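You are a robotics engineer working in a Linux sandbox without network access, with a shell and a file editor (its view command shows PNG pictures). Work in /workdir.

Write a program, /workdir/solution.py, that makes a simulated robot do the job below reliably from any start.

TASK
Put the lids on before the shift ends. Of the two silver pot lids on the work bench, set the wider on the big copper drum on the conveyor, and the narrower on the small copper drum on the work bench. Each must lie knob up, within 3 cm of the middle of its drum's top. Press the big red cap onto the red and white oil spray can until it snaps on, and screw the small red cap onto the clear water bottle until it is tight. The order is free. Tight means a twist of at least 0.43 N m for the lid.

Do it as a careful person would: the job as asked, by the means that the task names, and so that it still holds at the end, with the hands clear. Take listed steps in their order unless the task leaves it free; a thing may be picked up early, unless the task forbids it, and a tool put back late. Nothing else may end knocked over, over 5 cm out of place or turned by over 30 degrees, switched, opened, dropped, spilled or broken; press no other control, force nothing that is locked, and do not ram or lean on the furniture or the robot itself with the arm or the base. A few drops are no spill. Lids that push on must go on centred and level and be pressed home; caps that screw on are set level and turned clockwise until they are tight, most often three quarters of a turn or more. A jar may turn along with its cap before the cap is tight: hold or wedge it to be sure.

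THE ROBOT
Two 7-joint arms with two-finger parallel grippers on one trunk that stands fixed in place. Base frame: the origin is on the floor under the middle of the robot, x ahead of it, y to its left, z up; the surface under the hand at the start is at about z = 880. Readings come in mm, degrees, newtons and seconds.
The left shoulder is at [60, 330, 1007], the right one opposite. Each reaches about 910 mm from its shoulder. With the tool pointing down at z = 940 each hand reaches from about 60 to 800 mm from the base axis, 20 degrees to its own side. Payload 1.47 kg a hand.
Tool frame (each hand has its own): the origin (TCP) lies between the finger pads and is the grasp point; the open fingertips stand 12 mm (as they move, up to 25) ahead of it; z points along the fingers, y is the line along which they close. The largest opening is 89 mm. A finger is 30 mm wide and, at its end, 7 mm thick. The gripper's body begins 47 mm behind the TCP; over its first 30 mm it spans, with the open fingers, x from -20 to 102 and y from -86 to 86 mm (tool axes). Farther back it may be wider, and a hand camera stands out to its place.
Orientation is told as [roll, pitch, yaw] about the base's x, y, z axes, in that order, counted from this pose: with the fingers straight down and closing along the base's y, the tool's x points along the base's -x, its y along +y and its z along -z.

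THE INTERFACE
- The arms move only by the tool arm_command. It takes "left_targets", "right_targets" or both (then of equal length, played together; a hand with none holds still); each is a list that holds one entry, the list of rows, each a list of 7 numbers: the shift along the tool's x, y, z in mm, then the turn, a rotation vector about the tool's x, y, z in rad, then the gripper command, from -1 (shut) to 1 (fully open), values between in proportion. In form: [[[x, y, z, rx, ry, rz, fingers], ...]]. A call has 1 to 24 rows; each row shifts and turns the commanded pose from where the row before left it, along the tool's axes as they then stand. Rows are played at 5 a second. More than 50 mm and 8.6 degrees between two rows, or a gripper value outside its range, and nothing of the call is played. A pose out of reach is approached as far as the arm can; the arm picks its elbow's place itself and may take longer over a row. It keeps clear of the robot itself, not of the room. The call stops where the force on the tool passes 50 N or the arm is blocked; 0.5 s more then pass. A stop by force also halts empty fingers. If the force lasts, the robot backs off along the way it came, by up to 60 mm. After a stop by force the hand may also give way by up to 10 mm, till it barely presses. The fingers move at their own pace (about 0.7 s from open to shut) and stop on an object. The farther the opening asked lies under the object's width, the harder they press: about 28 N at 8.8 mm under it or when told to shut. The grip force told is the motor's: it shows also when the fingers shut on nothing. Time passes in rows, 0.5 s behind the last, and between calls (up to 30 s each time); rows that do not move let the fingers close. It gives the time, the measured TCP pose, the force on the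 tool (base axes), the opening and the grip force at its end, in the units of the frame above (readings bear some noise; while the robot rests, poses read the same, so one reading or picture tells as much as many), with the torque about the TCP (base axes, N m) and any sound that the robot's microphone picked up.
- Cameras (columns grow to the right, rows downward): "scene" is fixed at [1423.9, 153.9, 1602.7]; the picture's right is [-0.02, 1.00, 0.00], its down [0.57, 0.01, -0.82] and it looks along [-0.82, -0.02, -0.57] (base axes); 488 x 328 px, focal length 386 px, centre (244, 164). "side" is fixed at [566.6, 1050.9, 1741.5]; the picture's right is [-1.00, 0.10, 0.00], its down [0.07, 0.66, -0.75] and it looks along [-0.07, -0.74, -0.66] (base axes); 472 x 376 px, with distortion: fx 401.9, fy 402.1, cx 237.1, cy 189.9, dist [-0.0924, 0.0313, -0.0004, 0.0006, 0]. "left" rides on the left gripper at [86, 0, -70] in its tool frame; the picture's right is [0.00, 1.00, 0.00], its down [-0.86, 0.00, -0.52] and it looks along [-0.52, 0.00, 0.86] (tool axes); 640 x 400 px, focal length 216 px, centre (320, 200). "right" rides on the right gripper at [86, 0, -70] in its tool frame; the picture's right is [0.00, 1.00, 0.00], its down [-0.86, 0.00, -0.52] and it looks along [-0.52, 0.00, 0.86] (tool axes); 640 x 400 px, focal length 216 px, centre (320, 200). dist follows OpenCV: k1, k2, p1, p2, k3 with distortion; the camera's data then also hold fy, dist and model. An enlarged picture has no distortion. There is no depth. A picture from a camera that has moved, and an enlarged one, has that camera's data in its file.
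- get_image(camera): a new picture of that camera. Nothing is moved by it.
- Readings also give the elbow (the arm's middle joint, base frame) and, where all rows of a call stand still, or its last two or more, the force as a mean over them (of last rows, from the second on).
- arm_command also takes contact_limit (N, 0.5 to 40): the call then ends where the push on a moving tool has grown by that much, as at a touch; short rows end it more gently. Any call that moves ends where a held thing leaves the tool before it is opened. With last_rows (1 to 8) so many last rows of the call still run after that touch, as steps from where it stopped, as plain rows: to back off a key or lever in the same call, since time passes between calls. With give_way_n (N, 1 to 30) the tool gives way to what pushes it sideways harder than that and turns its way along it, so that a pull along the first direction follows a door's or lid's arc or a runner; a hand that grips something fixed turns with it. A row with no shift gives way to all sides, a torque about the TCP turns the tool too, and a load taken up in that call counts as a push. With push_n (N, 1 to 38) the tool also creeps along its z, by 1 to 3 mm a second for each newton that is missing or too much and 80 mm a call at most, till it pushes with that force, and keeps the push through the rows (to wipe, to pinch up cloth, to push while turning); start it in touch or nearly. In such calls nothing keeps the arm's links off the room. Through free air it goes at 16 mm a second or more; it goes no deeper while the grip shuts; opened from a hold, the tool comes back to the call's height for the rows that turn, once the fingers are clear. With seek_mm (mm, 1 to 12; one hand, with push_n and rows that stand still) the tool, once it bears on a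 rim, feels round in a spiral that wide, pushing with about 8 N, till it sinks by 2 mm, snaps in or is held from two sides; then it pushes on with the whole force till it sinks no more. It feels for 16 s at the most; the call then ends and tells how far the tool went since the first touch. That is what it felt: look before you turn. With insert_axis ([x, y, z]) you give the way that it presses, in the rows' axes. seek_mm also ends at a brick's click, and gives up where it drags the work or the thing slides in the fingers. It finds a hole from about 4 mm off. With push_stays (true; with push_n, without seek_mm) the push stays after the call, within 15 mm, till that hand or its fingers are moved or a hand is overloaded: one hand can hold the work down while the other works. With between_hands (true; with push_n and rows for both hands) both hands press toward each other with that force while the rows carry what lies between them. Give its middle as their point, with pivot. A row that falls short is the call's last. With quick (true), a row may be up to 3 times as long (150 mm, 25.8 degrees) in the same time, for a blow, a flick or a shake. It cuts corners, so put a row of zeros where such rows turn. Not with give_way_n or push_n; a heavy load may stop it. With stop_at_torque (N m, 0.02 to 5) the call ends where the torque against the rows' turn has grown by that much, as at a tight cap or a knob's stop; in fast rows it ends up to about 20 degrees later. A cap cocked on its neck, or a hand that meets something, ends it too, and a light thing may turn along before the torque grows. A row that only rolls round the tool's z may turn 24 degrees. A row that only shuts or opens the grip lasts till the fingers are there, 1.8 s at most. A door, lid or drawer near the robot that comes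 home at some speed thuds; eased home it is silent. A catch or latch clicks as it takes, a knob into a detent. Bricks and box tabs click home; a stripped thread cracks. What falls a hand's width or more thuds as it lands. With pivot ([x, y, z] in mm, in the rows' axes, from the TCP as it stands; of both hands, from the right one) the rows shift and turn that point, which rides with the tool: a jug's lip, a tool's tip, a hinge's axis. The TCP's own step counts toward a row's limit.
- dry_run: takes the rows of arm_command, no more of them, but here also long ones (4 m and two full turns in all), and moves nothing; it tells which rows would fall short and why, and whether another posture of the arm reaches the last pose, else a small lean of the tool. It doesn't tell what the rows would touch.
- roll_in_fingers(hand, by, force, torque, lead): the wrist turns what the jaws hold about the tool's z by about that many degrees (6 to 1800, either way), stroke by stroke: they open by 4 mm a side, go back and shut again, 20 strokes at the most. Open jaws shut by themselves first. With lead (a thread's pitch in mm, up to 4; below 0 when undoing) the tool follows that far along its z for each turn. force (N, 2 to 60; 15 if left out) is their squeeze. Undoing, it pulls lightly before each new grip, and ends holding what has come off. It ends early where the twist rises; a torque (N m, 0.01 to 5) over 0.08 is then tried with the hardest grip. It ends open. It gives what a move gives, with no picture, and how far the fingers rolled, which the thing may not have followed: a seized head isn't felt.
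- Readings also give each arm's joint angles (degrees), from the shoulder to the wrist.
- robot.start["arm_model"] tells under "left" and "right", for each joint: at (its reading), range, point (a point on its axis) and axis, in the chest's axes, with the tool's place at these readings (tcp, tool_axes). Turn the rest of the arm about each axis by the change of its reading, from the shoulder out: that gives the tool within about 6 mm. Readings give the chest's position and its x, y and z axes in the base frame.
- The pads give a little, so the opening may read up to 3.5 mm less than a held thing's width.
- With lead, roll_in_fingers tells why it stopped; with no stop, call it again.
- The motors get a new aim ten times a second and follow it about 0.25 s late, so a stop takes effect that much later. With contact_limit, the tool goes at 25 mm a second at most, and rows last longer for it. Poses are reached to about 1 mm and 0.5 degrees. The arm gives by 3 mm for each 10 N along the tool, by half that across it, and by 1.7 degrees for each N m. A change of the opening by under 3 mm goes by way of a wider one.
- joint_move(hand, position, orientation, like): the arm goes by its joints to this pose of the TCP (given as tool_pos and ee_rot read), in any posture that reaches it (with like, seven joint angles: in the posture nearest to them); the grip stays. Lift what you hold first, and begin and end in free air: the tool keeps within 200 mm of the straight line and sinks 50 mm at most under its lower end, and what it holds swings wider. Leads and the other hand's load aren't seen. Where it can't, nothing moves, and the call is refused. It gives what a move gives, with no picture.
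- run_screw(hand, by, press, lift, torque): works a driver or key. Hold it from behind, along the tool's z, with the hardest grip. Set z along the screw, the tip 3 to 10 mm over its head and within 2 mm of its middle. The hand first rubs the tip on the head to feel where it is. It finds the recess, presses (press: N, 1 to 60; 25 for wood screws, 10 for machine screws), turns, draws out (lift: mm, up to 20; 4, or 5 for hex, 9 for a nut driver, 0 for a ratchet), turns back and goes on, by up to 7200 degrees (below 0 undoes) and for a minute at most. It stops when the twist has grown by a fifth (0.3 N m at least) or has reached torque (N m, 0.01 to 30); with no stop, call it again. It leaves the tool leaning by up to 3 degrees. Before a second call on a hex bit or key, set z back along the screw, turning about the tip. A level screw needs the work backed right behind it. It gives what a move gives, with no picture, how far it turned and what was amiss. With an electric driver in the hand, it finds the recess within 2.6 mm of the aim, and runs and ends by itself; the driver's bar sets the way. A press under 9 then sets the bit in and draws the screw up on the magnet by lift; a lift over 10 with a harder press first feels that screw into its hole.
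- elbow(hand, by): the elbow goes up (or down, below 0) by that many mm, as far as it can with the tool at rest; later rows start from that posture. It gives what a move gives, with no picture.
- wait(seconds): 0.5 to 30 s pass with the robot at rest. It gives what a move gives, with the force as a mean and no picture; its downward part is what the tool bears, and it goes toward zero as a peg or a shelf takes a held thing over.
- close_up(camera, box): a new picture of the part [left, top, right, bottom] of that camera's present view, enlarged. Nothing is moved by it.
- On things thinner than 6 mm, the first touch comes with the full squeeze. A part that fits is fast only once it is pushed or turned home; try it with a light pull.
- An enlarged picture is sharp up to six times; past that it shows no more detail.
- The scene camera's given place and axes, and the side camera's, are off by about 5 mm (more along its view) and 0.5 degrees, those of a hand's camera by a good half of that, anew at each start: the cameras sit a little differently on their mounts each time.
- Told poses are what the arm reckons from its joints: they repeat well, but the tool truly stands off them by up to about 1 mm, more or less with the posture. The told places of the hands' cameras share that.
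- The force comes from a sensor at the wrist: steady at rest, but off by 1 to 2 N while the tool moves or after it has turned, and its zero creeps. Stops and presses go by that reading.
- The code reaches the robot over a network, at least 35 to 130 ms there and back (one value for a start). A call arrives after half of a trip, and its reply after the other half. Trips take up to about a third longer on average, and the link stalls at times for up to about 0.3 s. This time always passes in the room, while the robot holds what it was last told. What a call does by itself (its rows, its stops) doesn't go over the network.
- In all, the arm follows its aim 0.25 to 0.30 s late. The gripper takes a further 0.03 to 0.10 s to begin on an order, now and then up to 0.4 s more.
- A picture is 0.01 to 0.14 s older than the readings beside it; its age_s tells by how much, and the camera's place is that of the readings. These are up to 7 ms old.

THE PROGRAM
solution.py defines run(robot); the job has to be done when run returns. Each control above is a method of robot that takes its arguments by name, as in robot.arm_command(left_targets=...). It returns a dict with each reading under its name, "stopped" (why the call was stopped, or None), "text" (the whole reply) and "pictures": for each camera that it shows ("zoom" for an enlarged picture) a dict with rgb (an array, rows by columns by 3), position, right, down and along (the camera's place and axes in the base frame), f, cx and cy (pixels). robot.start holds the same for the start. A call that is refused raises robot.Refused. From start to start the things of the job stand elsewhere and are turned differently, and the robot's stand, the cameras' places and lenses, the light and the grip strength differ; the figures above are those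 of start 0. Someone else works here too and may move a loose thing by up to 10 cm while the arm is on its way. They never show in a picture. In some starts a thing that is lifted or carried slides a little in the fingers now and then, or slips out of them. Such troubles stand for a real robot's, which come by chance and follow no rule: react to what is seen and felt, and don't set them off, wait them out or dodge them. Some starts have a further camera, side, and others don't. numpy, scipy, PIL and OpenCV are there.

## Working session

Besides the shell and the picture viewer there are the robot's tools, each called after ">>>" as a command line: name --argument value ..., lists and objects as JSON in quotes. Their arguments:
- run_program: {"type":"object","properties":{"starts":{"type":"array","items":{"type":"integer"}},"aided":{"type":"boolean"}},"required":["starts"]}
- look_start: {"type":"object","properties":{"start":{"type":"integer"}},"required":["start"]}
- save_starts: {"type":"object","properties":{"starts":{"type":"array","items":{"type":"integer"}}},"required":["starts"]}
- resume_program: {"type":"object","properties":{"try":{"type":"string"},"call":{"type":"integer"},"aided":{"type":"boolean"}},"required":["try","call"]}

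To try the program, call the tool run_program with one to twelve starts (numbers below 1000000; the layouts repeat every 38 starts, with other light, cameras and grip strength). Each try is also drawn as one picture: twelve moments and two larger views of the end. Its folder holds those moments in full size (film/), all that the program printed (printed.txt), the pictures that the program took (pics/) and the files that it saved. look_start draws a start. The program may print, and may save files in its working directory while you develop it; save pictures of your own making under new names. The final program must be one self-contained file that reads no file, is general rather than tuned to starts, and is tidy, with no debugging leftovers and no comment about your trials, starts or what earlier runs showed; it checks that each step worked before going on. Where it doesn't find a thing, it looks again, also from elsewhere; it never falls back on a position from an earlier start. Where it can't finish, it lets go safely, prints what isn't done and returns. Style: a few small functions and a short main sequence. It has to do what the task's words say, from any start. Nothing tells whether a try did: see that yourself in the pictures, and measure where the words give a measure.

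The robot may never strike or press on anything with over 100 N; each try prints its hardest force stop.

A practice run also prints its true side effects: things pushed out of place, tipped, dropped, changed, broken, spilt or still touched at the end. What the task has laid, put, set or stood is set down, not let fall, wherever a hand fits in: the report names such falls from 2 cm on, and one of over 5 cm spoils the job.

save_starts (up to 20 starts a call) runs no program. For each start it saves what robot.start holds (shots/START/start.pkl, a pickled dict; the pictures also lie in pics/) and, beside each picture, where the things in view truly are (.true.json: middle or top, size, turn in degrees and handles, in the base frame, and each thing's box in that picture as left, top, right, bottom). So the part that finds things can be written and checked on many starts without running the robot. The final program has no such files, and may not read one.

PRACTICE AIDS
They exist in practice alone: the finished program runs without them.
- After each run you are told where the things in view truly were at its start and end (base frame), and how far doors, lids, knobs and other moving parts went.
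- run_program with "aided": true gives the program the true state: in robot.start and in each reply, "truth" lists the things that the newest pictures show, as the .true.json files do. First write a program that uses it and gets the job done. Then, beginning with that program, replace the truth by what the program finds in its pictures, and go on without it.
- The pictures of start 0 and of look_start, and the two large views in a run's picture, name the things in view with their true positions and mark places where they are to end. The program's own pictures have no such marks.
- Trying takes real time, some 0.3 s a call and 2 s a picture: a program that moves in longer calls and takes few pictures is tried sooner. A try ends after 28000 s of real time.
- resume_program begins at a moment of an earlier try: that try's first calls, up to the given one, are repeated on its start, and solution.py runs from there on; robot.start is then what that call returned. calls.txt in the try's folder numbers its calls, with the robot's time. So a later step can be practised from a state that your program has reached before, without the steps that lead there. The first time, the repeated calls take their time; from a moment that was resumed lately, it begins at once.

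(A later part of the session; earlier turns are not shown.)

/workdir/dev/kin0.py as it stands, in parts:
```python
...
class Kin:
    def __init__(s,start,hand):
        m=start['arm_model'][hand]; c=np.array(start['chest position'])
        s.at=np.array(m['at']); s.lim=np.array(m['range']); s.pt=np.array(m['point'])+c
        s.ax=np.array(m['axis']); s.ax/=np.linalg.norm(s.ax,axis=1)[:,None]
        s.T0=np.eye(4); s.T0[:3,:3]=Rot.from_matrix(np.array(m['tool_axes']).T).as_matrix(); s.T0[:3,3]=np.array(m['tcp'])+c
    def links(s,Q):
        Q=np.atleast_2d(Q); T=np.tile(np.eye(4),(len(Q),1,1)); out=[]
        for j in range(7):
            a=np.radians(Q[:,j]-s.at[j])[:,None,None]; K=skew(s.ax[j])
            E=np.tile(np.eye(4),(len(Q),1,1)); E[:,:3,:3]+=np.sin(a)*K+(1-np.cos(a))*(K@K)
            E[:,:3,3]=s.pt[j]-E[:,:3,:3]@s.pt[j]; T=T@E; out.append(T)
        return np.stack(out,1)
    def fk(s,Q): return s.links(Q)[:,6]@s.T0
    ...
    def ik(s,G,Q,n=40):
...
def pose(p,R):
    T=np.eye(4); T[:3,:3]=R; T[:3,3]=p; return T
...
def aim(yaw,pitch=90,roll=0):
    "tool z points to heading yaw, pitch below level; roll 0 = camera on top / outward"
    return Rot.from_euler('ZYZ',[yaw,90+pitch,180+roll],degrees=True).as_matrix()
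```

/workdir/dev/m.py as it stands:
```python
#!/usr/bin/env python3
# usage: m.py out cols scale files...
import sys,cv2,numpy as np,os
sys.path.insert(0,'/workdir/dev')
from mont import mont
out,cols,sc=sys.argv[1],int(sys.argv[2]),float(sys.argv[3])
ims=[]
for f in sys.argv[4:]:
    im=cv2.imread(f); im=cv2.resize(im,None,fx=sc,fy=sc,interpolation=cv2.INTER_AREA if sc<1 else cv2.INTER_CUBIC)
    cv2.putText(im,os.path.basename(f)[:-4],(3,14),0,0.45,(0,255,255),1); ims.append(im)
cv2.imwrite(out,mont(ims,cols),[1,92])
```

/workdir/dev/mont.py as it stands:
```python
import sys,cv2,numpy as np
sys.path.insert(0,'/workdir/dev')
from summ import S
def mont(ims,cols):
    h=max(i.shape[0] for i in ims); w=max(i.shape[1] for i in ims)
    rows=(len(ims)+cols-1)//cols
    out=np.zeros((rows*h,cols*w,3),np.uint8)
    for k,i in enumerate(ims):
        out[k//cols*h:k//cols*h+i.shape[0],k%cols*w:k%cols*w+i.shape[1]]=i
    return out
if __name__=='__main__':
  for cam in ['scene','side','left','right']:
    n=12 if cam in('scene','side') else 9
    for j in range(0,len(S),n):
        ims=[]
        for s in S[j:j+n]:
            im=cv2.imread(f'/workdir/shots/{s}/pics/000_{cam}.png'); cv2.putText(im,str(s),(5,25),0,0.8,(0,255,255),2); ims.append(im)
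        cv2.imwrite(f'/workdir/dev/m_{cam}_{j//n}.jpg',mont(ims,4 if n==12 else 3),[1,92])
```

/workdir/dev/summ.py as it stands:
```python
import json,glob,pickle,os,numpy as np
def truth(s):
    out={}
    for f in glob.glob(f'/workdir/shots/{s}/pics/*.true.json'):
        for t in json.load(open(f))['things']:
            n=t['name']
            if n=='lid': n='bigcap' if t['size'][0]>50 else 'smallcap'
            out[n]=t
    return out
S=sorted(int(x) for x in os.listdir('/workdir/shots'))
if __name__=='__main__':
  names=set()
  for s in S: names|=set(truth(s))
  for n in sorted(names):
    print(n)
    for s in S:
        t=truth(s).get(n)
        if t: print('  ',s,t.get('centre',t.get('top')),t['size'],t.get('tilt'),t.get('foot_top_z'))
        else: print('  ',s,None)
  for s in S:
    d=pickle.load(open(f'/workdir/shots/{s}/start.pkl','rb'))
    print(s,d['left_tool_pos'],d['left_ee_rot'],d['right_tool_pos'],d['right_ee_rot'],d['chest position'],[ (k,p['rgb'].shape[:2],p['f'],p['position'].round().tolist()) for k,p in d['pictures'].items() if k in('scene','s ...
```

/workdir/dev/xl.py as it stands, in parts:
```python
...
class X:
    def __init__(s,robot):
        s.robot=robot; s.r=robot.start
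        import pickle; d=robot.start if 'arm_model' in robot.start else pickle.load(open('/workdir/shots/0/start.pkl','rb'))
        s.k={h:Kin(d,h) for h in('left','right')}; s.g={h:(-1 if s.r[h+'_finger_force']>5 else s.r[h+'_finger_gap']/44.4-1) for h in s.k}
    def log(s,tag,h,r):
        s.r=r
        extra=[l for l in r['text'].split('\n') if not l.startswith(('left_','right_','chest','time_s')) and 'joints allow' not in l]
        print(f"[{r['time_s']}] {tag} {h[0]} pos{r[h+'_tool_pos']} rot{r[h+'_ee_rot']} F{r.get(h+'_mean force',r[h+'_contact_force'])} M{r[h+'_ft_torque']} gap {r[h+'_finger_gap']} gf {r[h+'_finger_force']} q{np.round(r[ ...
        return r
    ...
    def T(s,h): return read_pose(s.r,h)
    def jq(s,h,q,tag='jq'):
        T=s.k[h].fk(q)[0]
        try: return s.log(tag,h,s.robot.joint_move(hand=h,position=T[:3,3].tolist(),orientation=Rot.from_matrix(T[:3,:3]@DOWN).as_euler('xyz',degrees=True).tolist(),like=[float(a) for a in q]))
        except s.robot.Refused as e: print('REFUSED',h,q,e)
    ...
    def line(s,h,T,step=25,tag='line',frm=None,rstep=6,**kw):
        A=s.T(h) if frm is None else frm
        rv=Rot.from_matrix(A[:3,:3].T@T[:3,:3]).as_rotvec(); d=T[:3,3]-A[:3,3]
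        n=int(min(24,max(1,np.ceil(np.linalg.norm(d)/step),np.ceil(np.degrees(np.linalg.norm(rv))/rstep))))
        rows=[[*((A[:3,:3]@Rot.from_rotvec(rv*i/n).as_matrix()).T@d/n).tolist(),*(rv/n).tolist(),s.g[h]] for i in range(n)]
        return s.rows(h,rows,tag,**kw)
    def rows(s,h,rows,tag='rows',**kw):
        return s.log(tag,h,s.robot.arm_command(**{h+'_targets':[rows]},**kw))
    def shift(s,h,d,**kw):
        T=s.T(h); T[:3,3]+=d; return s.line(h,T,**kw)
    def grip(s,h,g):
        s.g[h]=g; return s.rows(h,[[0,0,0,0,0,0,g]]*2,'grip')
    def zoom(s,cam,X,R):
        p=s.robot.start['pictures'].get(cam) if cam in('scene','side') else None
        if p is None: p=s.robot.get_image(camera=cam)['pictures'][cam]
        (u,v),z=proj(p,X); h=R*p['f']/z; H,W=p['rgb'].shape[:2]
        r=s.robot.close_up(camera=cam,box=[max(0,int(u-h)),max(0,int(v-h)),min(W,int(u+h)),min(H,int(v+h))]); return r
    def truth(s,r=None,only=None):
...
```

>>> run_program --starts '[0]' --aided true

```text
start 0: the program ran to its end; ended at 27 s after 34 calls; force stops 0; side effects: none; picture: runs/004_start0/film.png
truly, at the start (base frame, mm): metal lid middle [587.0, 201.0, 911.0], turned -81.0 degrees; second copper drum top top [895.0, 4.0, 1024.0], turned -127.0 degrees; small pot lid middle [247.0, 512.0, 911.0], turned 134.0 degrees; drum small top top [560.0, 450.0, 1000.0], turned -130.0 degrees; penetrating oil can middle [421.0, 53.0, 961.0], turned -5.0 degrees; rinse water bottle middle [410.0, -113.0, 1001.0], turned 39.0 degrees; lid middle [330.0, 80.0, 903.0], turned -90.0 degrees; small copper drum middle [560.0, 450.0, 940.0], turned -90.0 degrees; lid middle [550.0, -30.0, 891.0], turned -90.0 degrees
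truly, at the end (base frame, mm): metal lid middle [587.0, 201.0, 911.0], turned -81.0 degrees; second copper drum top top [895.0, 4.0, 1024.0], turned -127.0 degrees; small pot lid middle [247.0, 512.0, 911.0], turned 134.0 degrees; drum small top top [560.0, 450.0, 1000.0], turned -130.0 degrees; penetrating oil can middle [421.0, 53.0, 961.0], turned -5.0 degrees; rinse water bottle middle [410.0, -113.0, 1001.0], turned 39.0 degrees
[{'name': 'metal lid', 'centre': [587.0, 201.0, 911.0], 'size': [175.0, 175.0, 62.0], 'yaw': -81.0, 'tilt': 0, 'foot_top_z': [880.0, 942.0], 'handles': [[587.0, 201.0, 934.0]]}, {'name': 'second copper drum top', 'top': [895.0, 4.0, 1024.0], 'size': [156.0, 156.0], 'yaw': -127.0}]
[3.5] jq r pos[531.1, -330.8, 1130.4] rot[-0.1, -0.1, 179.9] F[0.1, -0.3, 0.2] M[0.04, 0.02, 0.02] gap 88.8 gf 0.1 q[11, 0, -11, 90, 0, 90, 0]  
REFUSED left [  75.8 -116.   -50.9  158.7   25.    29.7  -66.8] it found no way there; nothing moved
[6.5] jq r pos[701.5, -330.4, 1452.7] rot[-178.9, 90.0, 1.0] F[0.7, 0.0, -0.3] M[-0.05, -0.06, -0.03] gap 88.8 gf 0.0 q[10, 0, -10, 90, 0, 0, 0]  
[9.5] jq r pos[701.7, -405.7, 1378.1] rot[-89.8, -0.1, 89.8] F[0.7, -0.1, -0.6] M[-0.04, -0.09, 0.03] gap 88.8 gf 0.0 q[9, 0, -9, 90, 88, 0, 2]  
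REFUSED right [0, 50, -90, 23, 0, 17, 0] it found no way there; nothing moved
REFUSED right [0, 50, 0, 23, 0, 17, 0] it found no way there; nothing moved
[17.6] jq l pos[700.7, 329.9, 1451.4] rot[-162.4, 89.9, 17.6] F[1.8, 0.7, -0.5] M[-0.02, -0.07, -0.12] gap 88.8 gf 0.0 q[16, 36, -89, 26, -91, -51, 159]  
REFUSED right [  75.8 -116.   -50.9  158.7   25.    29.6  -66.8] it found no way there; nothing moved
[23.2] jq l pos[702.2, 406.4, 1377.2] rot[90.3, 0.1, -89.9] F[2.1, -0.4, 0.7] M[-0.01, 0.1, 0.06] gap 88.8 gf 0.0 q[118, -45, -66, 79, 73, -44, -37]  
[26.9] jq l pos[732.0, 545.1, 1569.8] rot[-122.9, 24.5, 122.5] F[-0.3, 1.1, -1.2] M[0.19, -0.1, -0.15] gap 88.8 gf 0.0 q[2, 50, -91, 26, 0, 15, 0]
```

```bash
cd /workdir
cat > solution.py <<'E'
import sys; sys.path.insert(0,'/workdir/dev')
from xl import *
import pickle
def run(robot):
    x=X(robot); rec=[]
    def pics(*cams):
        for c in cams:
            rec.append((robot.get_image(camera=c)['pictures'][c],x.q('left'),x.q('right')))
    def go(h,T):
        A=x.T(h); q=x.q(h); rv=Rot.from_matrix(A[:3,:3].T@T[:3,:3]).as_rotvec()
        for t in np.linspace(0,1,80)[1:]:
            q,e=x.k[h].ik(pose(A[:3,3]*(1-t)+T[:3,3]*t,A[:3,:3]@Rot.from_rotvec(rv*t).as_matrix()),q,4)
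        x.line(h,T,step=35,rstep=8); print('   predicted',q[0].round(),e.round(1))
    go('right',pose([400,-330,1300],aim(90)))
    go('right',pose([450,-330,1300],aim(0)))
    go('left',pose([400,330,1300],aim(-90)))
    go('left',pose([350,100,1350],aim(-80,20)))
    go('left',pose([350,80,1350],aim(-80,-25)))
    pics('left','scene','side')
    go('right',pose([750,-330,1330],aim(0,0)))
    pics('left','scene','side')
    go('right',pose([750,-330,1330],aim(0,0,90)))
    pics('left')
    x.grip('right',-0.2); pics('left'); x.grip('right',-1); pics('left'); x.grip('right',1)
    go('right',pose([750,-330,1330],aim(0,0)))
    go('right',pose([550,-450,1330],aim(-70,0)))
    pics('left','scene','side')
    x.log('elbow','right',robot.elbow(hand='right',by=200))
    pics('left','scene','side')
    x.log('elbow','right',robot.elbow(hand='right',by=-150))
    pics('left','scene','side')
    go('right',pose([450,-330,1300],aim(0)))
    go('left',pose([450,330,1300],aim(0)))
    x.jq('left',[0,-30,0,100,0,110,0])
    x.jq('right',[0,-30,0,100,0,110,0])
    go('left',pose([750,330,1330],aim(0,0)))
    go('right',pose([350,-80,1350],aim(80,-25)))
    pics('right','scene','side')
    pickle.dump(rec,open('rec.pkl','wb'))
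E
```

```text
(no output)
```

>>> run_program --starts '[0]' --aided true

```text
start 0: the program ran to its end; ended at 59 s after 41 calls; force stops 0; side effects: none; picture: runs/005_start0/film.png
truly, at the start (base frame, mm): metal lid middle [587.0, 201.0, 911.0], turned -81.0 degrees; second copper drum top top [895.0, 4.0, 1024.0], turned -127.0 degrees; small pot lid middle [247.0, 512.0, 911.0], turned 134.0 degrees; drum small top top [560.0, 450.0, 1000.0], turned -130.0 degrees; penetrating oil can middle [421.0, 53.0, 961.0], turned -5.0 degrees; rinse water bottle middle [410.0, -113.0, 1001.0], turned 39.0 degrees; lid middle [330.0, 80.0, 903.0], turned -90.0 degrees; small copper drum middle [560.0, 450.0, 940.0], turned -90.0 degrees; lid middle [550.0, -30.0, 891.0], turned -90.0 degrees
truly, at the end (base frame, mm): metal lid middle [587.0, 201.0, 911.0], turned -81.0 degrees; second copper drum top top [895.0, 4.0, 1024.0], turned -127.0 degrees; small pot lid middle [247.0, 512.0, 911.0], turned 134.0 degrees; drum small top top [560.0, 450.0, 1000.0], turned -130.0 degrees; penetrating oil can middle [421.0, 53.0, 961.0], turned -5.0 degrees; rinse water bottle middle [410.0, -113.0, 1001.0], turned 39.0 degrees; small copper drum middle [560.0, 450.0, 940.0], turned -90.0 degrees
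 13, -19, 74]  
[24.0] grip r pos[748.8, -329.7, 1329.9] rot[-90.2, -0.1, 90.0] F[0.43, -0.42, -0.82] M[-0.05, -0.1, 0.06] gap 0.0 gf 20.2 q[-15, 9, 20, 100, 13, -19, 74]  
[25.7] grip r pos[748.8, -329.7, 1329.9] rot[-90.2, -0.1, 89.9] F[0.48, -0.39, -0.8] M[-0.05, -0.13, 0.07] gap 88.8 gf 0.1 q[-15, 9, 20, 100, 13, -19, 74]  
[28.8] line r pos[750.4, -330.0, 1330.4] rot[160.4, 89.8, -19.8] F[0.8, 0.4, -0.4] M[-0.05, -0.09, -0.09] gap 88.8 gf 0.0 q[6, 8, -7, 100, -2, -19, 3]  
   predicted [  5.   8.  -6. 100.  -4. -19.   5.] [0.]
[31.5] line r pos[550.1, -450.1, 1330.1] rot[19.6, 90.0, 130.0] F[1.0, 1.1, 0.4] M[0.02, -0.03, -0.23] gap 88.8 gf 0.1 q[52, 28, -55, 71, 113, -71, -92]  
   predicted [ 45.  25. -43.  71. 107. -75. -90.] [0.]
[32.9] elbow r pos[550.2, -449.9, 1329.8] rot[26.5, 89.9, 136.8] F[1.1, 0.7, 0.4] M[0.02, -0.03, -0.24] gap 88.8 gf 0.0 q[46, 25, -44, 72, 108, -74, -90]  ['right hand out of reach, approached as far as the arm can: row 1']
[35.2] elbow r pos[550.4, -450.2, 1330.1] rot[71.4, 90.0, -178.4] F[0.4, 0.4, -0.5] M[-0.09, -0.07, -0.11] gap 88.8 gf 0.1 q[58, 53, -103, 65, 167, -55, -120]  ['right hand out of reach, approached as far as the arm can: row 1']
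[37.8] line r pos[498.4, -390.5, 1313.7] rot[20.5, 43.4, 159.7] F[0.3, 0.2, 0.2] M[-0.01, 0.02, -0.04] gap 88.8 gf 0.1 q[27, 27, -51, 27, 175, -94, -166]  ['right hand out of reach, approached as far as the arm can: row 8 (row 8: joint 5, 6 at its end (1 is at the shoulder); short by 11.0 mm and 8.0 degrees)']
   predicted [  -2.   32.    8.   16.  173.  -95. -175.] [193.6]
[42.0] line l pos[450.4, 330.2, 1300.3] rot[0.0, -0.1, -179.9] F[3.0, 0.3, -0.7] M[-0.07, 0.44, -0.01] gap 88.8 gf 0.1 q[6, 3, -7, 54, 0, 123, 0]  
   predicted [  6.   3.  -6.  55.   0. 123.  -0.] [0.]
[43.7] jq l pos[330.5, 330.4, 1230.2] rot[0.1, -0.2, -179.9] F[3.1, 0.5, -0.4] M[-0.09, 0.46, -0.01] gap 88.8 gf 0.0 q[0, -30, 0, 100, 0, 110, 0]  
[50.9] jq r pos[330.1, -330.5, 1230.5] rot[0.2, 0.1, -179.9] F[0.5, -0.5, -0.1] M[0.07, 0.07, 0.01] gap 88.8 gf 0.0 q[0, -30, 0, 100, 0, 110, 0]  
[54.3] line l pos[749.2, 330.0, 1332.0] rot[-116.5, 89.6, 63.6] F[1.9, 0.5, -0.3] M[-0.01, -0.03, -0.09] gap 88.8 gf 0.1 q[1, 8, -2, 100, 0, -19, 0]  
   predicted [  0.   8.   0. 100.   0. -19.  -0.] [0.]
[58.4] line r pos[350.5, -80.5, 1350.7] rot[180.0, 64.6, 79.9] F[1.0, 0.1, -1.0] M[0.08, -0.09, 0.15] gap 88.8 gf 0.1 q[68, -58, -30, 142, 107, 37, -125]  
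   predicted [  66.  -56.  -29.  142.  107.   39. -123.] [0.]
```

```bash
cd /workdir && head -16 runs/005_start0/printed.txt; P=runs/005_start0/pics; dev/m.py dev/v.jpg 3 1 $(ls $P/*left.png $P/*right.png | grep -v 000_ | sed -n '1,7p;9,10p')
```

```text
[3.1] line r pos[400.3, -329.9, 1300.5] rot[0.0, 0.1, -90.1] F[0.2, -0.5, -0.1] M[0.07, 0.05, 0.01] gap 88.8 gf 0.1 q[16, -8, -13, 67, -2, 121, -88]  
   predicted [ 17.  -9. -13.  67.  -2. 121. -88.] [0.]
[6.2] line r pos[449.8, -330.0, 1300.8] rot[-0.1, 0.0, -179.8] F[0.3, -0.3, 0.2] M[0.05, 0.05, 0.0] gap 88.8 gf 0.0 q[11, 3, -12, 54, 1, 123, -1]  
   predicted [ 12.   3. -13.  55.   1. 123.  -1.] [0.]
[9.3] line l pos[399.7, 330.2, 1300.1] rot[-0.2, 0.2, 90.0] F[1.9, 0.4, -0.3] M[-0.08, 0.28, -0.01] gap 88.8 gf 0.1 q[35, -10, -28, 68, -5, 121, -85]  
   predicted [ 37. -10. -29.  67.  -5. 121. -85.] [0.]
[11.9] line l pos[350.3, 99.8, 1349.3] rot[0.1, 69.7, 99.9] F[2.5, 0.0, 0.2] M[0.02, 0.13, -0.35] gap 88.8 gf 0.0 q[37, -42, -16, 119, 50, 65, -65]  
   predicted [ 36. -42. -15. 119.  51.  65. -66.] [0.]
[13.8] line l pos[349.8, 80.7, 1350.2] rot[180.0, 64.9, -79.8] F[2.1, -0.1, 0.8] M[0.08, -0.11, -0.29] gap 88.8 gf 0.0 q[55, -52, -25, 142, 109, 48, -120]  
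   predicted [  54.  -52.  -24.  142.  109.   49. -120.] [0.]
[17.4] line r pos[750.6, -331.1, 1329.2] rot[40.0, 89.5, -140.1] F[1.4, 0.0, -1.0] M[-0.05, -0.16, -0.05] gap 88.8 gf 0.1 q[5, 8, -7, 100, -5, -18, 5]  
   predicted [ -5.   8.   7. 100.   5. -19.  -5.] [0.]
[20.9] line r pos[749.3, -329.8, 1329.7] rot[-90.2, -0.2, 90.0] F[0.5, -0.2, -1.3] M[-0.06, -0.17, 0.04] gap 88.8 gf 0.0 q[-15, 9, 20, 100, 14, -19, 74]  
   predicted [-15.   9.  20. 100.  14. -19.  74.] [0.]
[22.4] grip r pos[748.8, -329.7, 1330.0] rot[-90.2, -0.1, 90.0] F[0.43, -0.36, -0.84] M[-0.05, -0.15, 0.05] gap 35.1 gf 0.2 q[-15, 9, 20, 100, 13, -19, 74]  
[24.0] grip r pos[748.8, -329.7, 1329.9] rot[-90.2, -0.1, 90.0] F[0.43, -0.42, -0.82] M[-0.05, -0.1, 0.06] gap 0.0 gf 20.2 q[-15, 9, 20, 100, 13, -19, 74]  
```

View /workdir/dev/v.jpg

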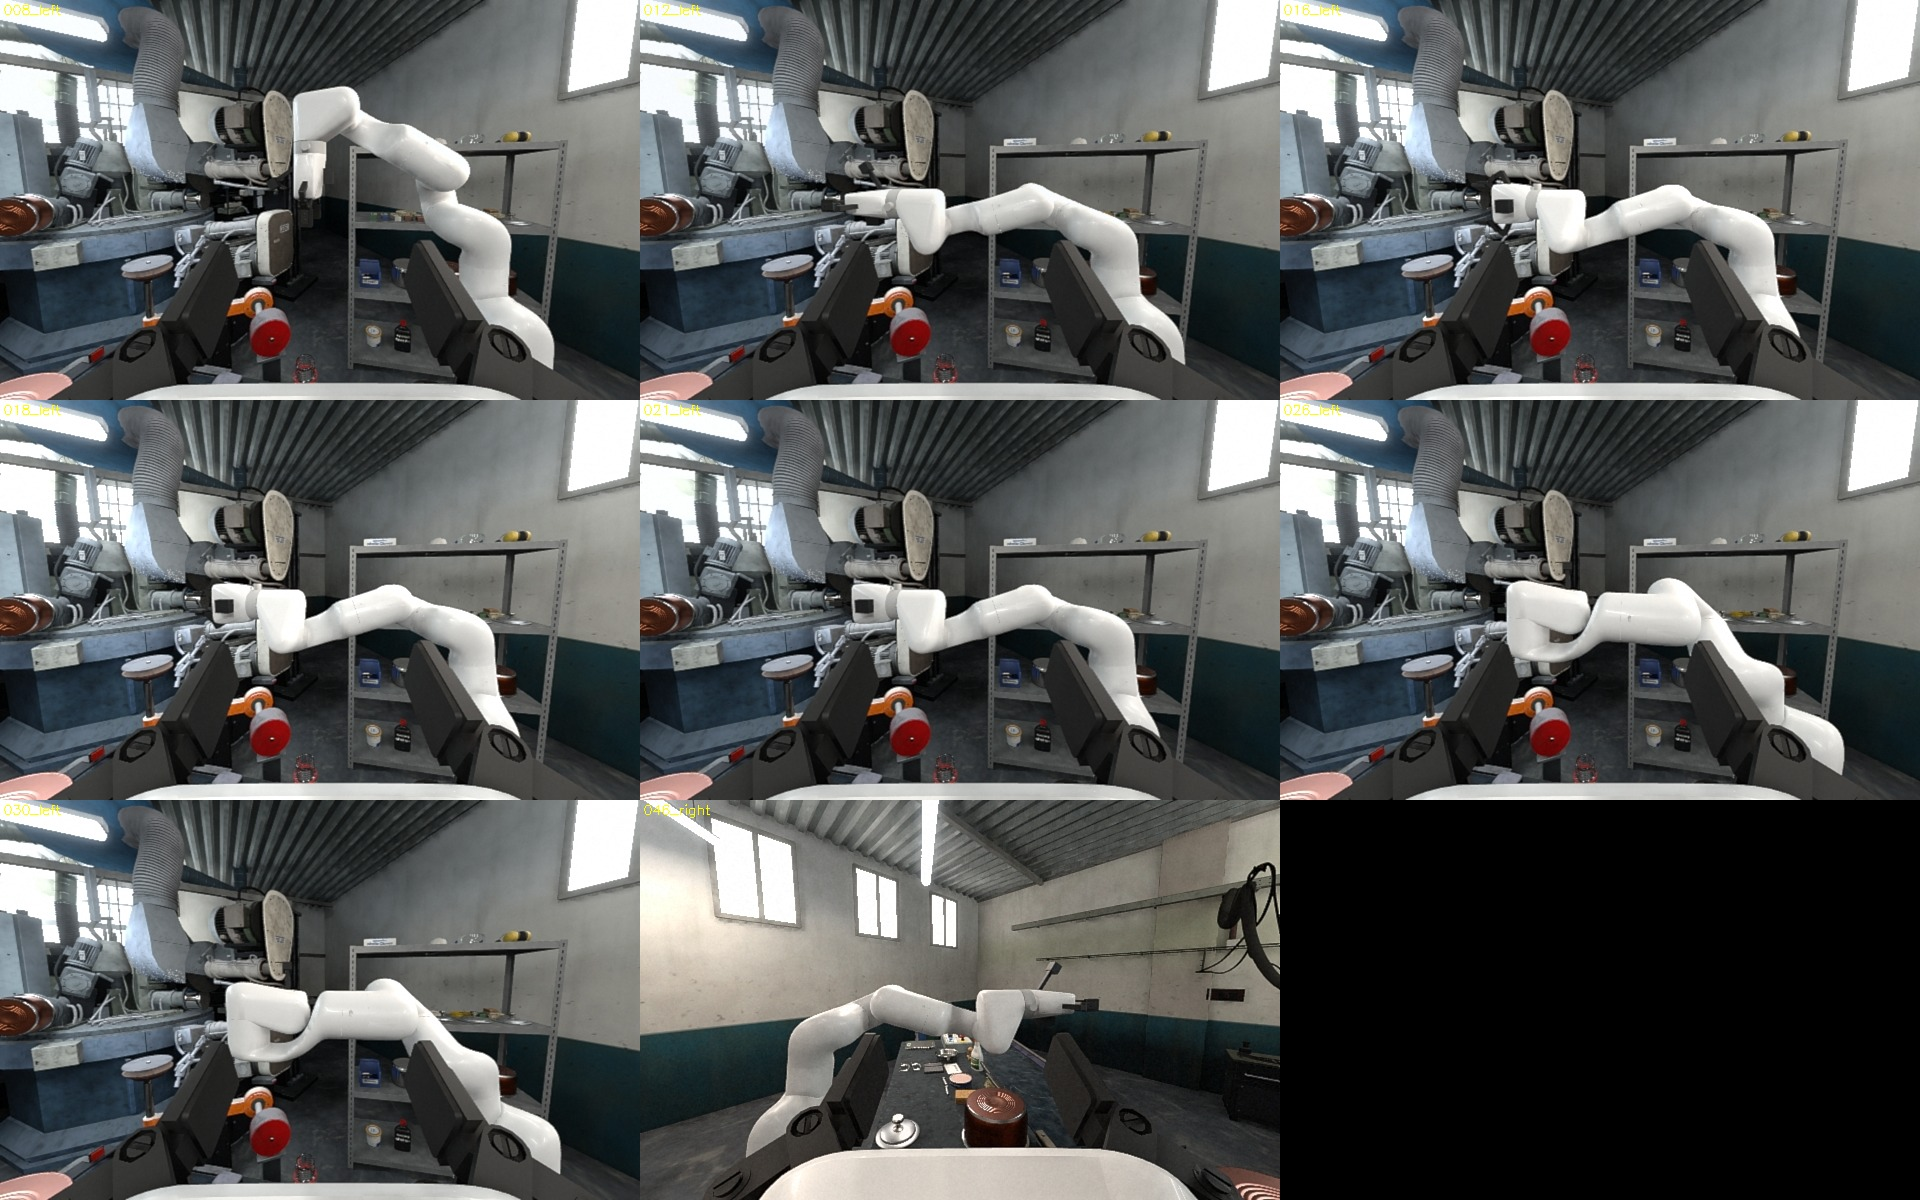

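```bash
cd /workdir && cat > dev/carve.py <<'E'
import sys; sys.path.insert(0,'/workdir/dev')
from kin0 import *; from summ import *; import cv2
from mont import mont
d0=pickle.load(open('/workdir/shots/0/start.pkl','rb'))
K={h:Kin(d0,h) for h in('left','right')}
views=[]
for s in S:
    d=pickle.load(open(f'/workdir/shots/{s}/start.pkl','rb'))
    for c in('scene','side'): views.append((d['pictures'][c],d['left_joint angles'],d['right_joint angles'],1))
for p,a,b in pickle.load(open('/workdir/runs/005_start0/rec.pkl','rb')):
    if p['rgb'].shape[1]!=640: views.append((p,a,b,2))
def proj(p,X):
    d=X-p['position']; z=d@p['along']; x=d@p['right']/z; y=d@p['down']/z
    if 'dist' in p:
        r2=np.minimum(x*x+y*y,1.5); k=1+p['dist'][0]*r2+p['dist'][1]*r2*r2; x=x*k;y=y*k
    return p['cx']+p['f']*x,p['cy']+p['f']*y
masks=[]
for p,*_ in views:
    g=p['rgb'].min(2); masks.append(g>np.median(g)*1.0+45)
zr={0:(-140,100),1:(-80,220),2:(150,360),3:(230,500),4:(440,700),5:(570,790)}
ims=[]
for L,(z0,z1) in zr.items():
    xs=np.arange(-180,141,5.);ys=np.arange(-160,161,5.);zs=np.arange(z0,z0+301,5.)
    G=np.stack(np.meshgrid(xs,ys,zs,indexing='ij'),-1).reshape(-1,3)
    hit=np.zeros(len(G));n=np.zeros(len(G))
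    for (p,ql,qr,w),m in zip(views,masks):
        for h,q in(('left',ql),('right',qr)):
            k=K[h]; T=k.links(q)[0,L]@np.linalg.inv(k.links(np.zeros(7))[0,L])
            X=G*[1,-1 if h=='left' else 1,1]+k.pt[0]; X=X@T[:3,:3].T+T[:3,3]
            u,v=proj(p,X); ok=(u>=0)&(u<m.shape[1])&(v>=0)&(v<m.shape[0])
            n[ok]+=w; hit[ok]+=w*m[v[ok].astype(int),u[ok].astype(int)]
    V=(hit/np.maximum(n,1)).reshape(len(xs),len(ys),len(zs)); V/=np.percentile(V,99.5)
    for axn,(A,cs) in enumerate(((V.max(1),xs),(V.max(0),ys))):
        im=cv2.resize((np.clip((A.T[::-1]-0.6)/0.35,0,1)*255).astype(np.uint8),None,fx=5,fy=5); im=cv2.cvtColor(im,8)
        for c in range(-150,151,50):
            u=int(c-cs[0]+2); cv2.line(im,(u,0),(u,305),(0,160,0),1); cv2.putText(im,str(c),(u,300),0,0.35,(0,255,255))
        for z in range(-150,900,50):
            v=int(zs[-1]-z+2); cv2.line(im,(0,v),(330,v),(0,160,0),1); cv2.putText(im,str(z),(0,v),0,0.35,(0,255,255))
        cv2.putText(im,f'L{L+1} '+'xy'[axn],(250,15),0,0.5,(0,0,255)); ims.append(im)
ims=ims[::2]+ims[1::2]
pickle.dump(ims,open('/workdir/dev/carve.pkl','wb'))
cv2.imwrite('/workdir/dev/v.jpg',mont(ims,6))
E
time python3 dev/carve.py
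```

```text
real	0m11.661s
user	0m21.761s
sys	0m0.734s
```

View /workdir/dev/v.jpg

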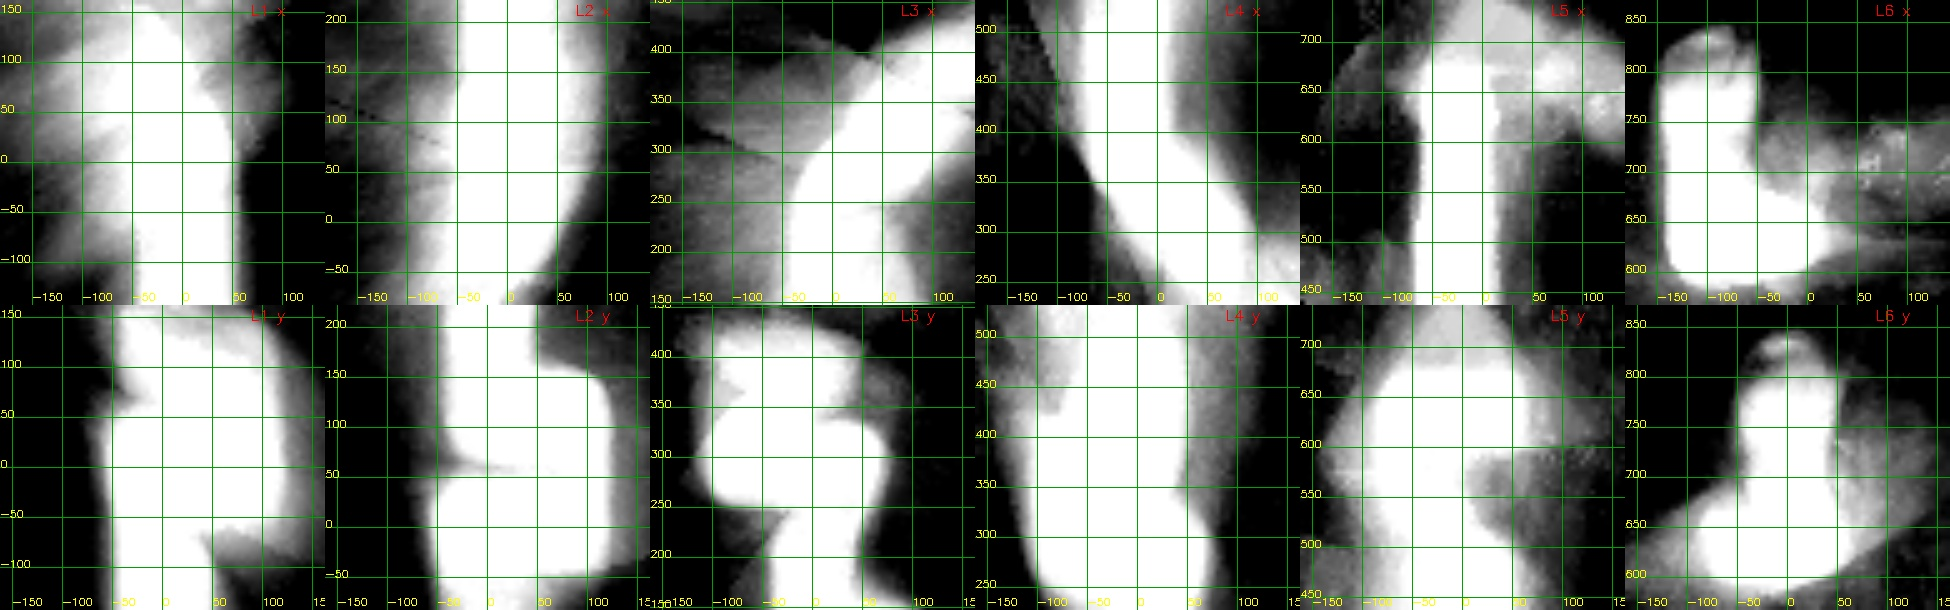

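```bash
cd /workdir && cat > dev/ov.py <<'E'
import sys; sys.path.insert(0,'/workdir/dev')
from xl import *; from summ import *; import cv2
from mont import mont
d0=pickle.load(open('/workdir/shots/0/start.pkl','rb'))
K={h:Kin(d0,h) for h in('left','right')}
LINKS=[[(0,0,-110,56),(0,-8,0,56)],
 [(0,75,0,54),(0,75,115,52),(0,0,120,50),(0,0,190,48)],
 [(22,18,245,44),(52,25,293,50)],
 [(52,-20,293,48),(52,-68,293,50),(-25,-68,380,50),(-25,0,390,47),(-25,0,480,46)],
 [(-25,-20,510,42),(-25,-55,570,40),(-25,-58,635,44)],
 [(-25,-20,635,44),(-25,22,635,45),(-101,0,630,47),(-101,0,740,42)]]
HAND=[[(0,25,-110,34),(0,28,-70,28)],[(0,-25,-110,34),(0,-28,-70,28)],[(45,0,-115,12),(92,0,-80,28)],[(0,68,-62,22),(0,52,0,16)],[(0,-68,-62,22),(0,-52,0,16)]]
def chain(c):
    c=np.array(c,float); return np.concatenate([np.linspace(a,b,int(np.linalg.norm((b-a)[:3])/25)+2) for a,b in zip(c,c[1:])])
ims=[]
for p,ql,qr in pickle.load(open('/workdir/runs/005_start0/rec.pkl','rb')):
    if p['rgb'].shape[1]!=640: continue
    h,q=('right',qr) if p['position'][1]>0 and p['along'][1]<0 else ('left',ql)
    k=K[h]; sc=2.4; im=cv2.resize(p['rgb'][:,:,::-1],None,fx=sc,fy=sc); m=np.zeros(im.shape[:2],np.uint8)
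    im=(255*(im/255.)**0.6).astype(np.uint8)
    sp=[]
    for L,c in enumerate(LINKS):
        c=chain(c); T=k.links(q)[0,L]@np.linalg.inv(k.links(np.zeros(7))[0,L])
        sp.append(np.c_[(c[:,:3]*[1,-1 if h=='left' else 1,1]+k.pt[0])@T[:3,:3].T+T[:3,3],c[:,3]])
    for c in HAND:
        c=chain(c); T=k.fk(q)[0]; sp.append(np.c_[c[:,:3]@T[:3,:3].T+T[:3,3],c[:,3]])
    sp=np.concatenate(sp); U=np.random.randn(600,3); U/=np.linalg.norm(U,axis=1)[:,None]
    for s_ in sp:
        uv,z=proj(p,s_[:3]+U*s_[3]); cv2.fillConvexPoly(m,cv2.convexHull((uv*sc).astype(np.int32)),255)
    im[cv2.Canny(m,50,100)>0]=(0,0,255)
    x0=440 if h=='right' else 240
    ims.append(im[380:800,x0:x0+900])
cv2.imwrite('/workdir/dev/v.jpg',mont([ims[i] for i in(1,2,5,8)],2))
E
python3 dev/ov.py
cat >> dev/xl.py <<'E'
    def go(s,h,T,**kw): return s.line(h,T,step=35,rstep=8,**kw)
    def home(s):
        s.jq('left',[0,-30,0,90,0,120,0]); s.jq('right',[0,-30,0,90,0,120,0])
E
cat > solution.py <<'E'
import sys; sys.path.insert(0,'/workdir/dev')
from xl import *
def run(robot):
    x=X(robot); h='left'
    x.home()
    x.go(h,pose([247,512,1050],aim(30)))
    t=x.truth(robot.get_image(camera=h),['small pot'])
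    p=np.array(t['small pot lid']['handles'][0])
    x.go(h,pose(p+[0,0,50],aim(30)))
    t=x.truth(robot.get_image(camera=h),['small pot'])
    p=np.array(t['small pot lid']['handles'][0])
    x.grip(h,0.4)
    x.line(h,pose(p+[0,0,2],aim(30)),contact_limit=6)
    x.log('wait',h,robot.wait(seconds=0.5))
    x.grip(h,-1)
    x.shift(h,[0,0,30]); x.log('wait',h,robot.wait(seconds=0.5))
    x.shift(h,[0,0,130])
    x.truth(robot.get_image(camera=h),['small pot'])
    x.go(h,pose([560,450,1090],aim(30)))
    x.truth(x.zoom('scene',[560,450,1080],120),['small pot'])
    x.shift(h,[0,0,-45],contact_limit=4)
    x.grip(h,0.5)
    x.shift(h,[0,0,100])
    x.truth(robot.get_image(camera=h),['small pot'])
    x.go(h,pose([330,80,1150],aim(-20)))
    x.go(h,pose([330,80,1050],aim(-70)))
    t=x.truth(robot.get_image(camera=h),['cap','can'])
    p=np.array(t['bigcap']['centre'])
    x.grip(h,1)
    x.go(h,pose(p+[0,0,70],aim(-66)))
    robot.get_image(camera=h)
    x.line(h,pose(p+[0,0,12],aim(-66)),contact_limit=6)
    x.grip(h,-1)
    x.shift(h,[0,0,190])
    t=x.truth(robot.get_image(camera=h),['cap','can'])
    c=np.array(t['penetrating oil can']['centre'])
    x.go(h,pose([c[0],c[1],1090],aim(-66)))
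    t=x.truth(robot.get_image(camera=h),['cap','can'])
    x.zoom('scene',c+[0,0,100],90)
    x.shift(h,[0,0,-70],contact_limit=4)
    x.truth(x.zoom('scene',c+[0,0,70],70),['cap','can'])
    x.rows(h,[[0,0,0,0,0,0,-1]]*8,push_n=20)
    x.truth(x.zoom('scene',c+[0,0,70],70),['cap','can'])
    x.rows(h,[[0,0,0,0,0,0,-1]]*8,push_n=36)
    x.truth(x.zoom('scene',c+[0,0,70],70),['cap','can'])
    x.grip(h,1)
    x.shift(h,[0,0,80])
    x.truth(x.zoom('scene',c+[0,0,70],70),['cap','can'])
E
```

```text
(no output)
```

View /workdir/dev/v.jpg

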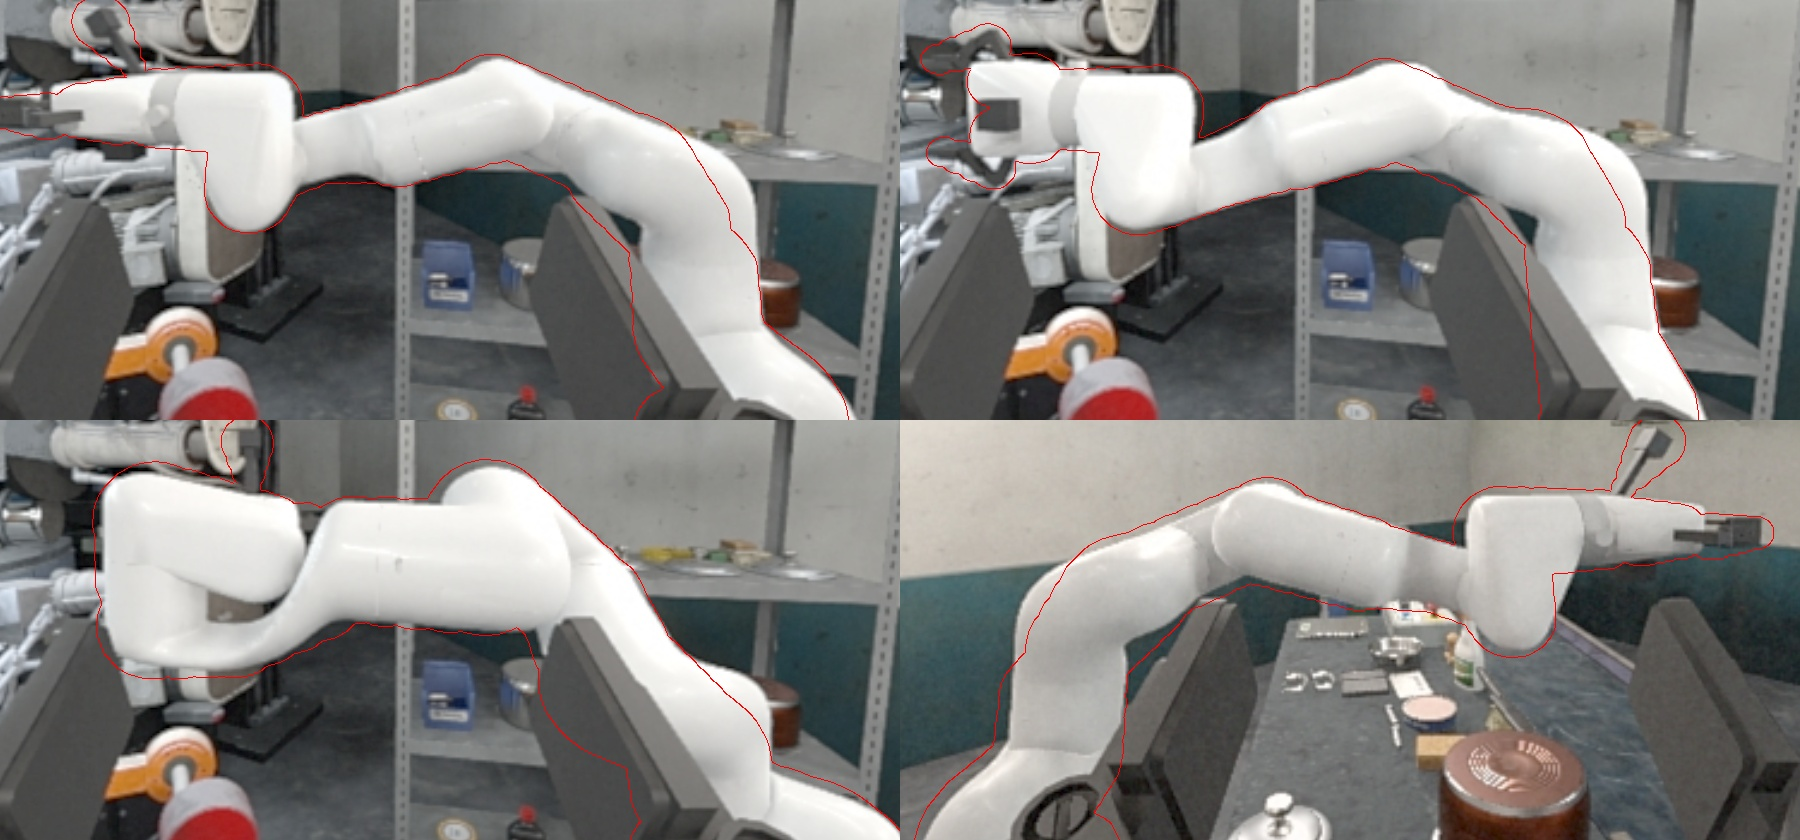

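>>> run_program --starts '[0]' --aided true

```text
start 0: the program ran to its end; ended at 57 s after 42 calls; force stops 0; side effects: none; picture: runs/006_start0/film.png
truly, at the start (base frame, mm): metal lid middle [587.0, 201.0, 911.0], turned -81.0 degrees; second copper drum top top [895.0, 4.0, 1024.0], turned -127.0 degrees; small pot lid middle [247.0, 512.0, 911.0], turned 134.0 degrees; drum small top top [560.0, 450.0, 1000.0], turned -130.0 degrees; penetrating oil can middle [421.0, 53.0, 961.0], turned -5.0 degrees; rinse water bottle middle [410.0, -113.0, 1001.0], turned 39.0 degrees; lid middle [330.0, 80.0, 903.0], turned -90.0 degrees; small copper drum middle [560.0, 450.0, 940.0], turned -90.0 degrees; lid middle [550.0, -30.0, 891.0], turned -90.0 degrees
truly, at the end (base frame, mm): metal lid middle [587.0, 201.0, 911.0], turned -81.0 degrees; second copper drum top top [895.0, 4.0, 1024.0], turned -127.0 degrees; small pot lid middle [560.0, 451.0, 1031.0], turned 134.0 degrees; drum small top top [560.0, 450.0, 1000.0], turned -130.0 degrees; penetrating oil can middle [447.0, 63.0, 961.0], turned -6.0 degrees; rinse water bottle middle [410.0, -113.0, 1001.0], turned 39.0 degrees; lid middle [447.0, 63.0, 1033.0], turned -91.0 degrees; lid middle [550.0, -30.0, 891.0], turned -90.0 degrees; small copper drum middle [560.0, 450.0, 940.0], turned -90.0 degrees
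op_z': [1055.0, 1101.0]}
   T smallcap {'centre': [550.0, -30.0, 891.0], 'yaw': -90.0, 'tilt': 0, 'foot_top_z': [880.0, 902.0]}
[48.9] line l pos[420.7, 52.7, 1045.7] rot[0.1, -0.1, 113.8] F[0.4, 0.0, 1.1] M[-0.03, -0.02, 0.0] gap 65.9 gf 27.8 q[25, -5, 12, 109, 1, 76, -30] stopped in row 3 (left hand): the force on the tool changed by as much as was asked; the commanded pose now lies on the row's line, as far along as the tool got ["stopped in row 3 (left hand): the force on the tool changed by as much as was asked; the commanded pose now lies on the row's line, as far along as the tool got"]
   T penetrating oil can {'centre': [421.0, 53.0, 961.0], 'yaw': -5.0, 'tilt': 0, 'foot_top_z': [880.0, 1041.0]}
   T bigcap {'centre': [421.0, 53.0, 1034.0], 'yaw': -91.0, 'tilt': 0, 'foot_top_z': [1011.0, 1057.0]}
   T smallcap {'centre': [550.0, -30.0, 891.0], 'yaw': -90.0, 'tilt': 0, 'foot_top_z': [880.0, 902.0]}
[51.2] rows l pos[421.5, 52.1, 1044.3] rot[-0.2, 0.7, 113.9] F[-2.6, 3.13, 16.35] M[0.12, 0.07, 0.03] gap 65.9 gf 27.8 q[25, -5, 12, 110, 1, 74, -30]  ['heard: snap']
   T penetrating oil can {'centre': [421.0, 52.0, 961.0], 'yaw': -5.0, 'tilt': 0, 'foot_top_z': [880.0, 1042.0]}
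   T bigcap {'centre': [422.0, 52.0, 1033.0], 'yaw': -91.0, 'tilt': 0, 'foot_top_z': [1010.0, 1056.0]}
   T smallcap {'centre': [550.0, -30.0, 891.0], 'yaw': -90.0, 'tilt': 0, 'foot_top_z': [880.0, 902.0]}
[53.6] rows l pos[422.6, 50.8, 1026.7] rot[-1.1, 1.1, 113.9] F[-4.04, 2.62, 26.51] M[0.4, -0.02, 0.08] gap 66.4 gf 28.3 q[25, -5, 12, 113, 1, 70, -29]  
   T penetrating oil can {'centre': [422.0, 53.0, 961.0], 'yaw': -6.0, 'tilt': 0, 'foot_top_z': [880.0, 1042.0]}
   T bigcap {'centre': [422.0, 53.0, 1033.0], 'yaw': -91.0, 'tilt': 0, 'foot_top_z': [1010.0, 1056.0]}
   T smallcap {'centre': [550.0, -30.0, 891.0], 'yaw': -90.0, 'tilt': 0, 'foot_top_z': [880.0, 902.0]}
[55.8] grip l pos[422.6, 50.8, 1026.0] rot[-0.9, 1.0, 113.9] F[-0.14, -0.04, -1.34] M[-0.06, 0.11, 0.01] gap 88.3 gf 0.0 q[25, -5, 12, 113, 1, 71, -29]  
[57.2] line l pos[422.2, 52.5, 1083.0] rot[0.2, 0.3, 114.0] F[-0.2, 0.3, 0.1] M[-0.05, -0.04, 0.01] gap 88.8 gf 0.1 q[25, -5, 12, 103, 1, 81, -30]  
   T penetrating oil can {'centre': [447.0, 63.0, 961.0], 'yaw': -6.0, 'tilt': 0, 'foot_top_z': [880.0, 1041.0]}
   T bigcap {'centre': [447.0, 63.0, 1033.0], 'yaw': -91.0, 'tilt': 0, 'foot_top_z': [1010.0, 1056.0]}
   T smallcap {'centre': [550.0, -30.0, 891.0], 'yaw': -90.0, 'tilt': 0, 'foot_top_z': [880.0, 902.0]}
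```

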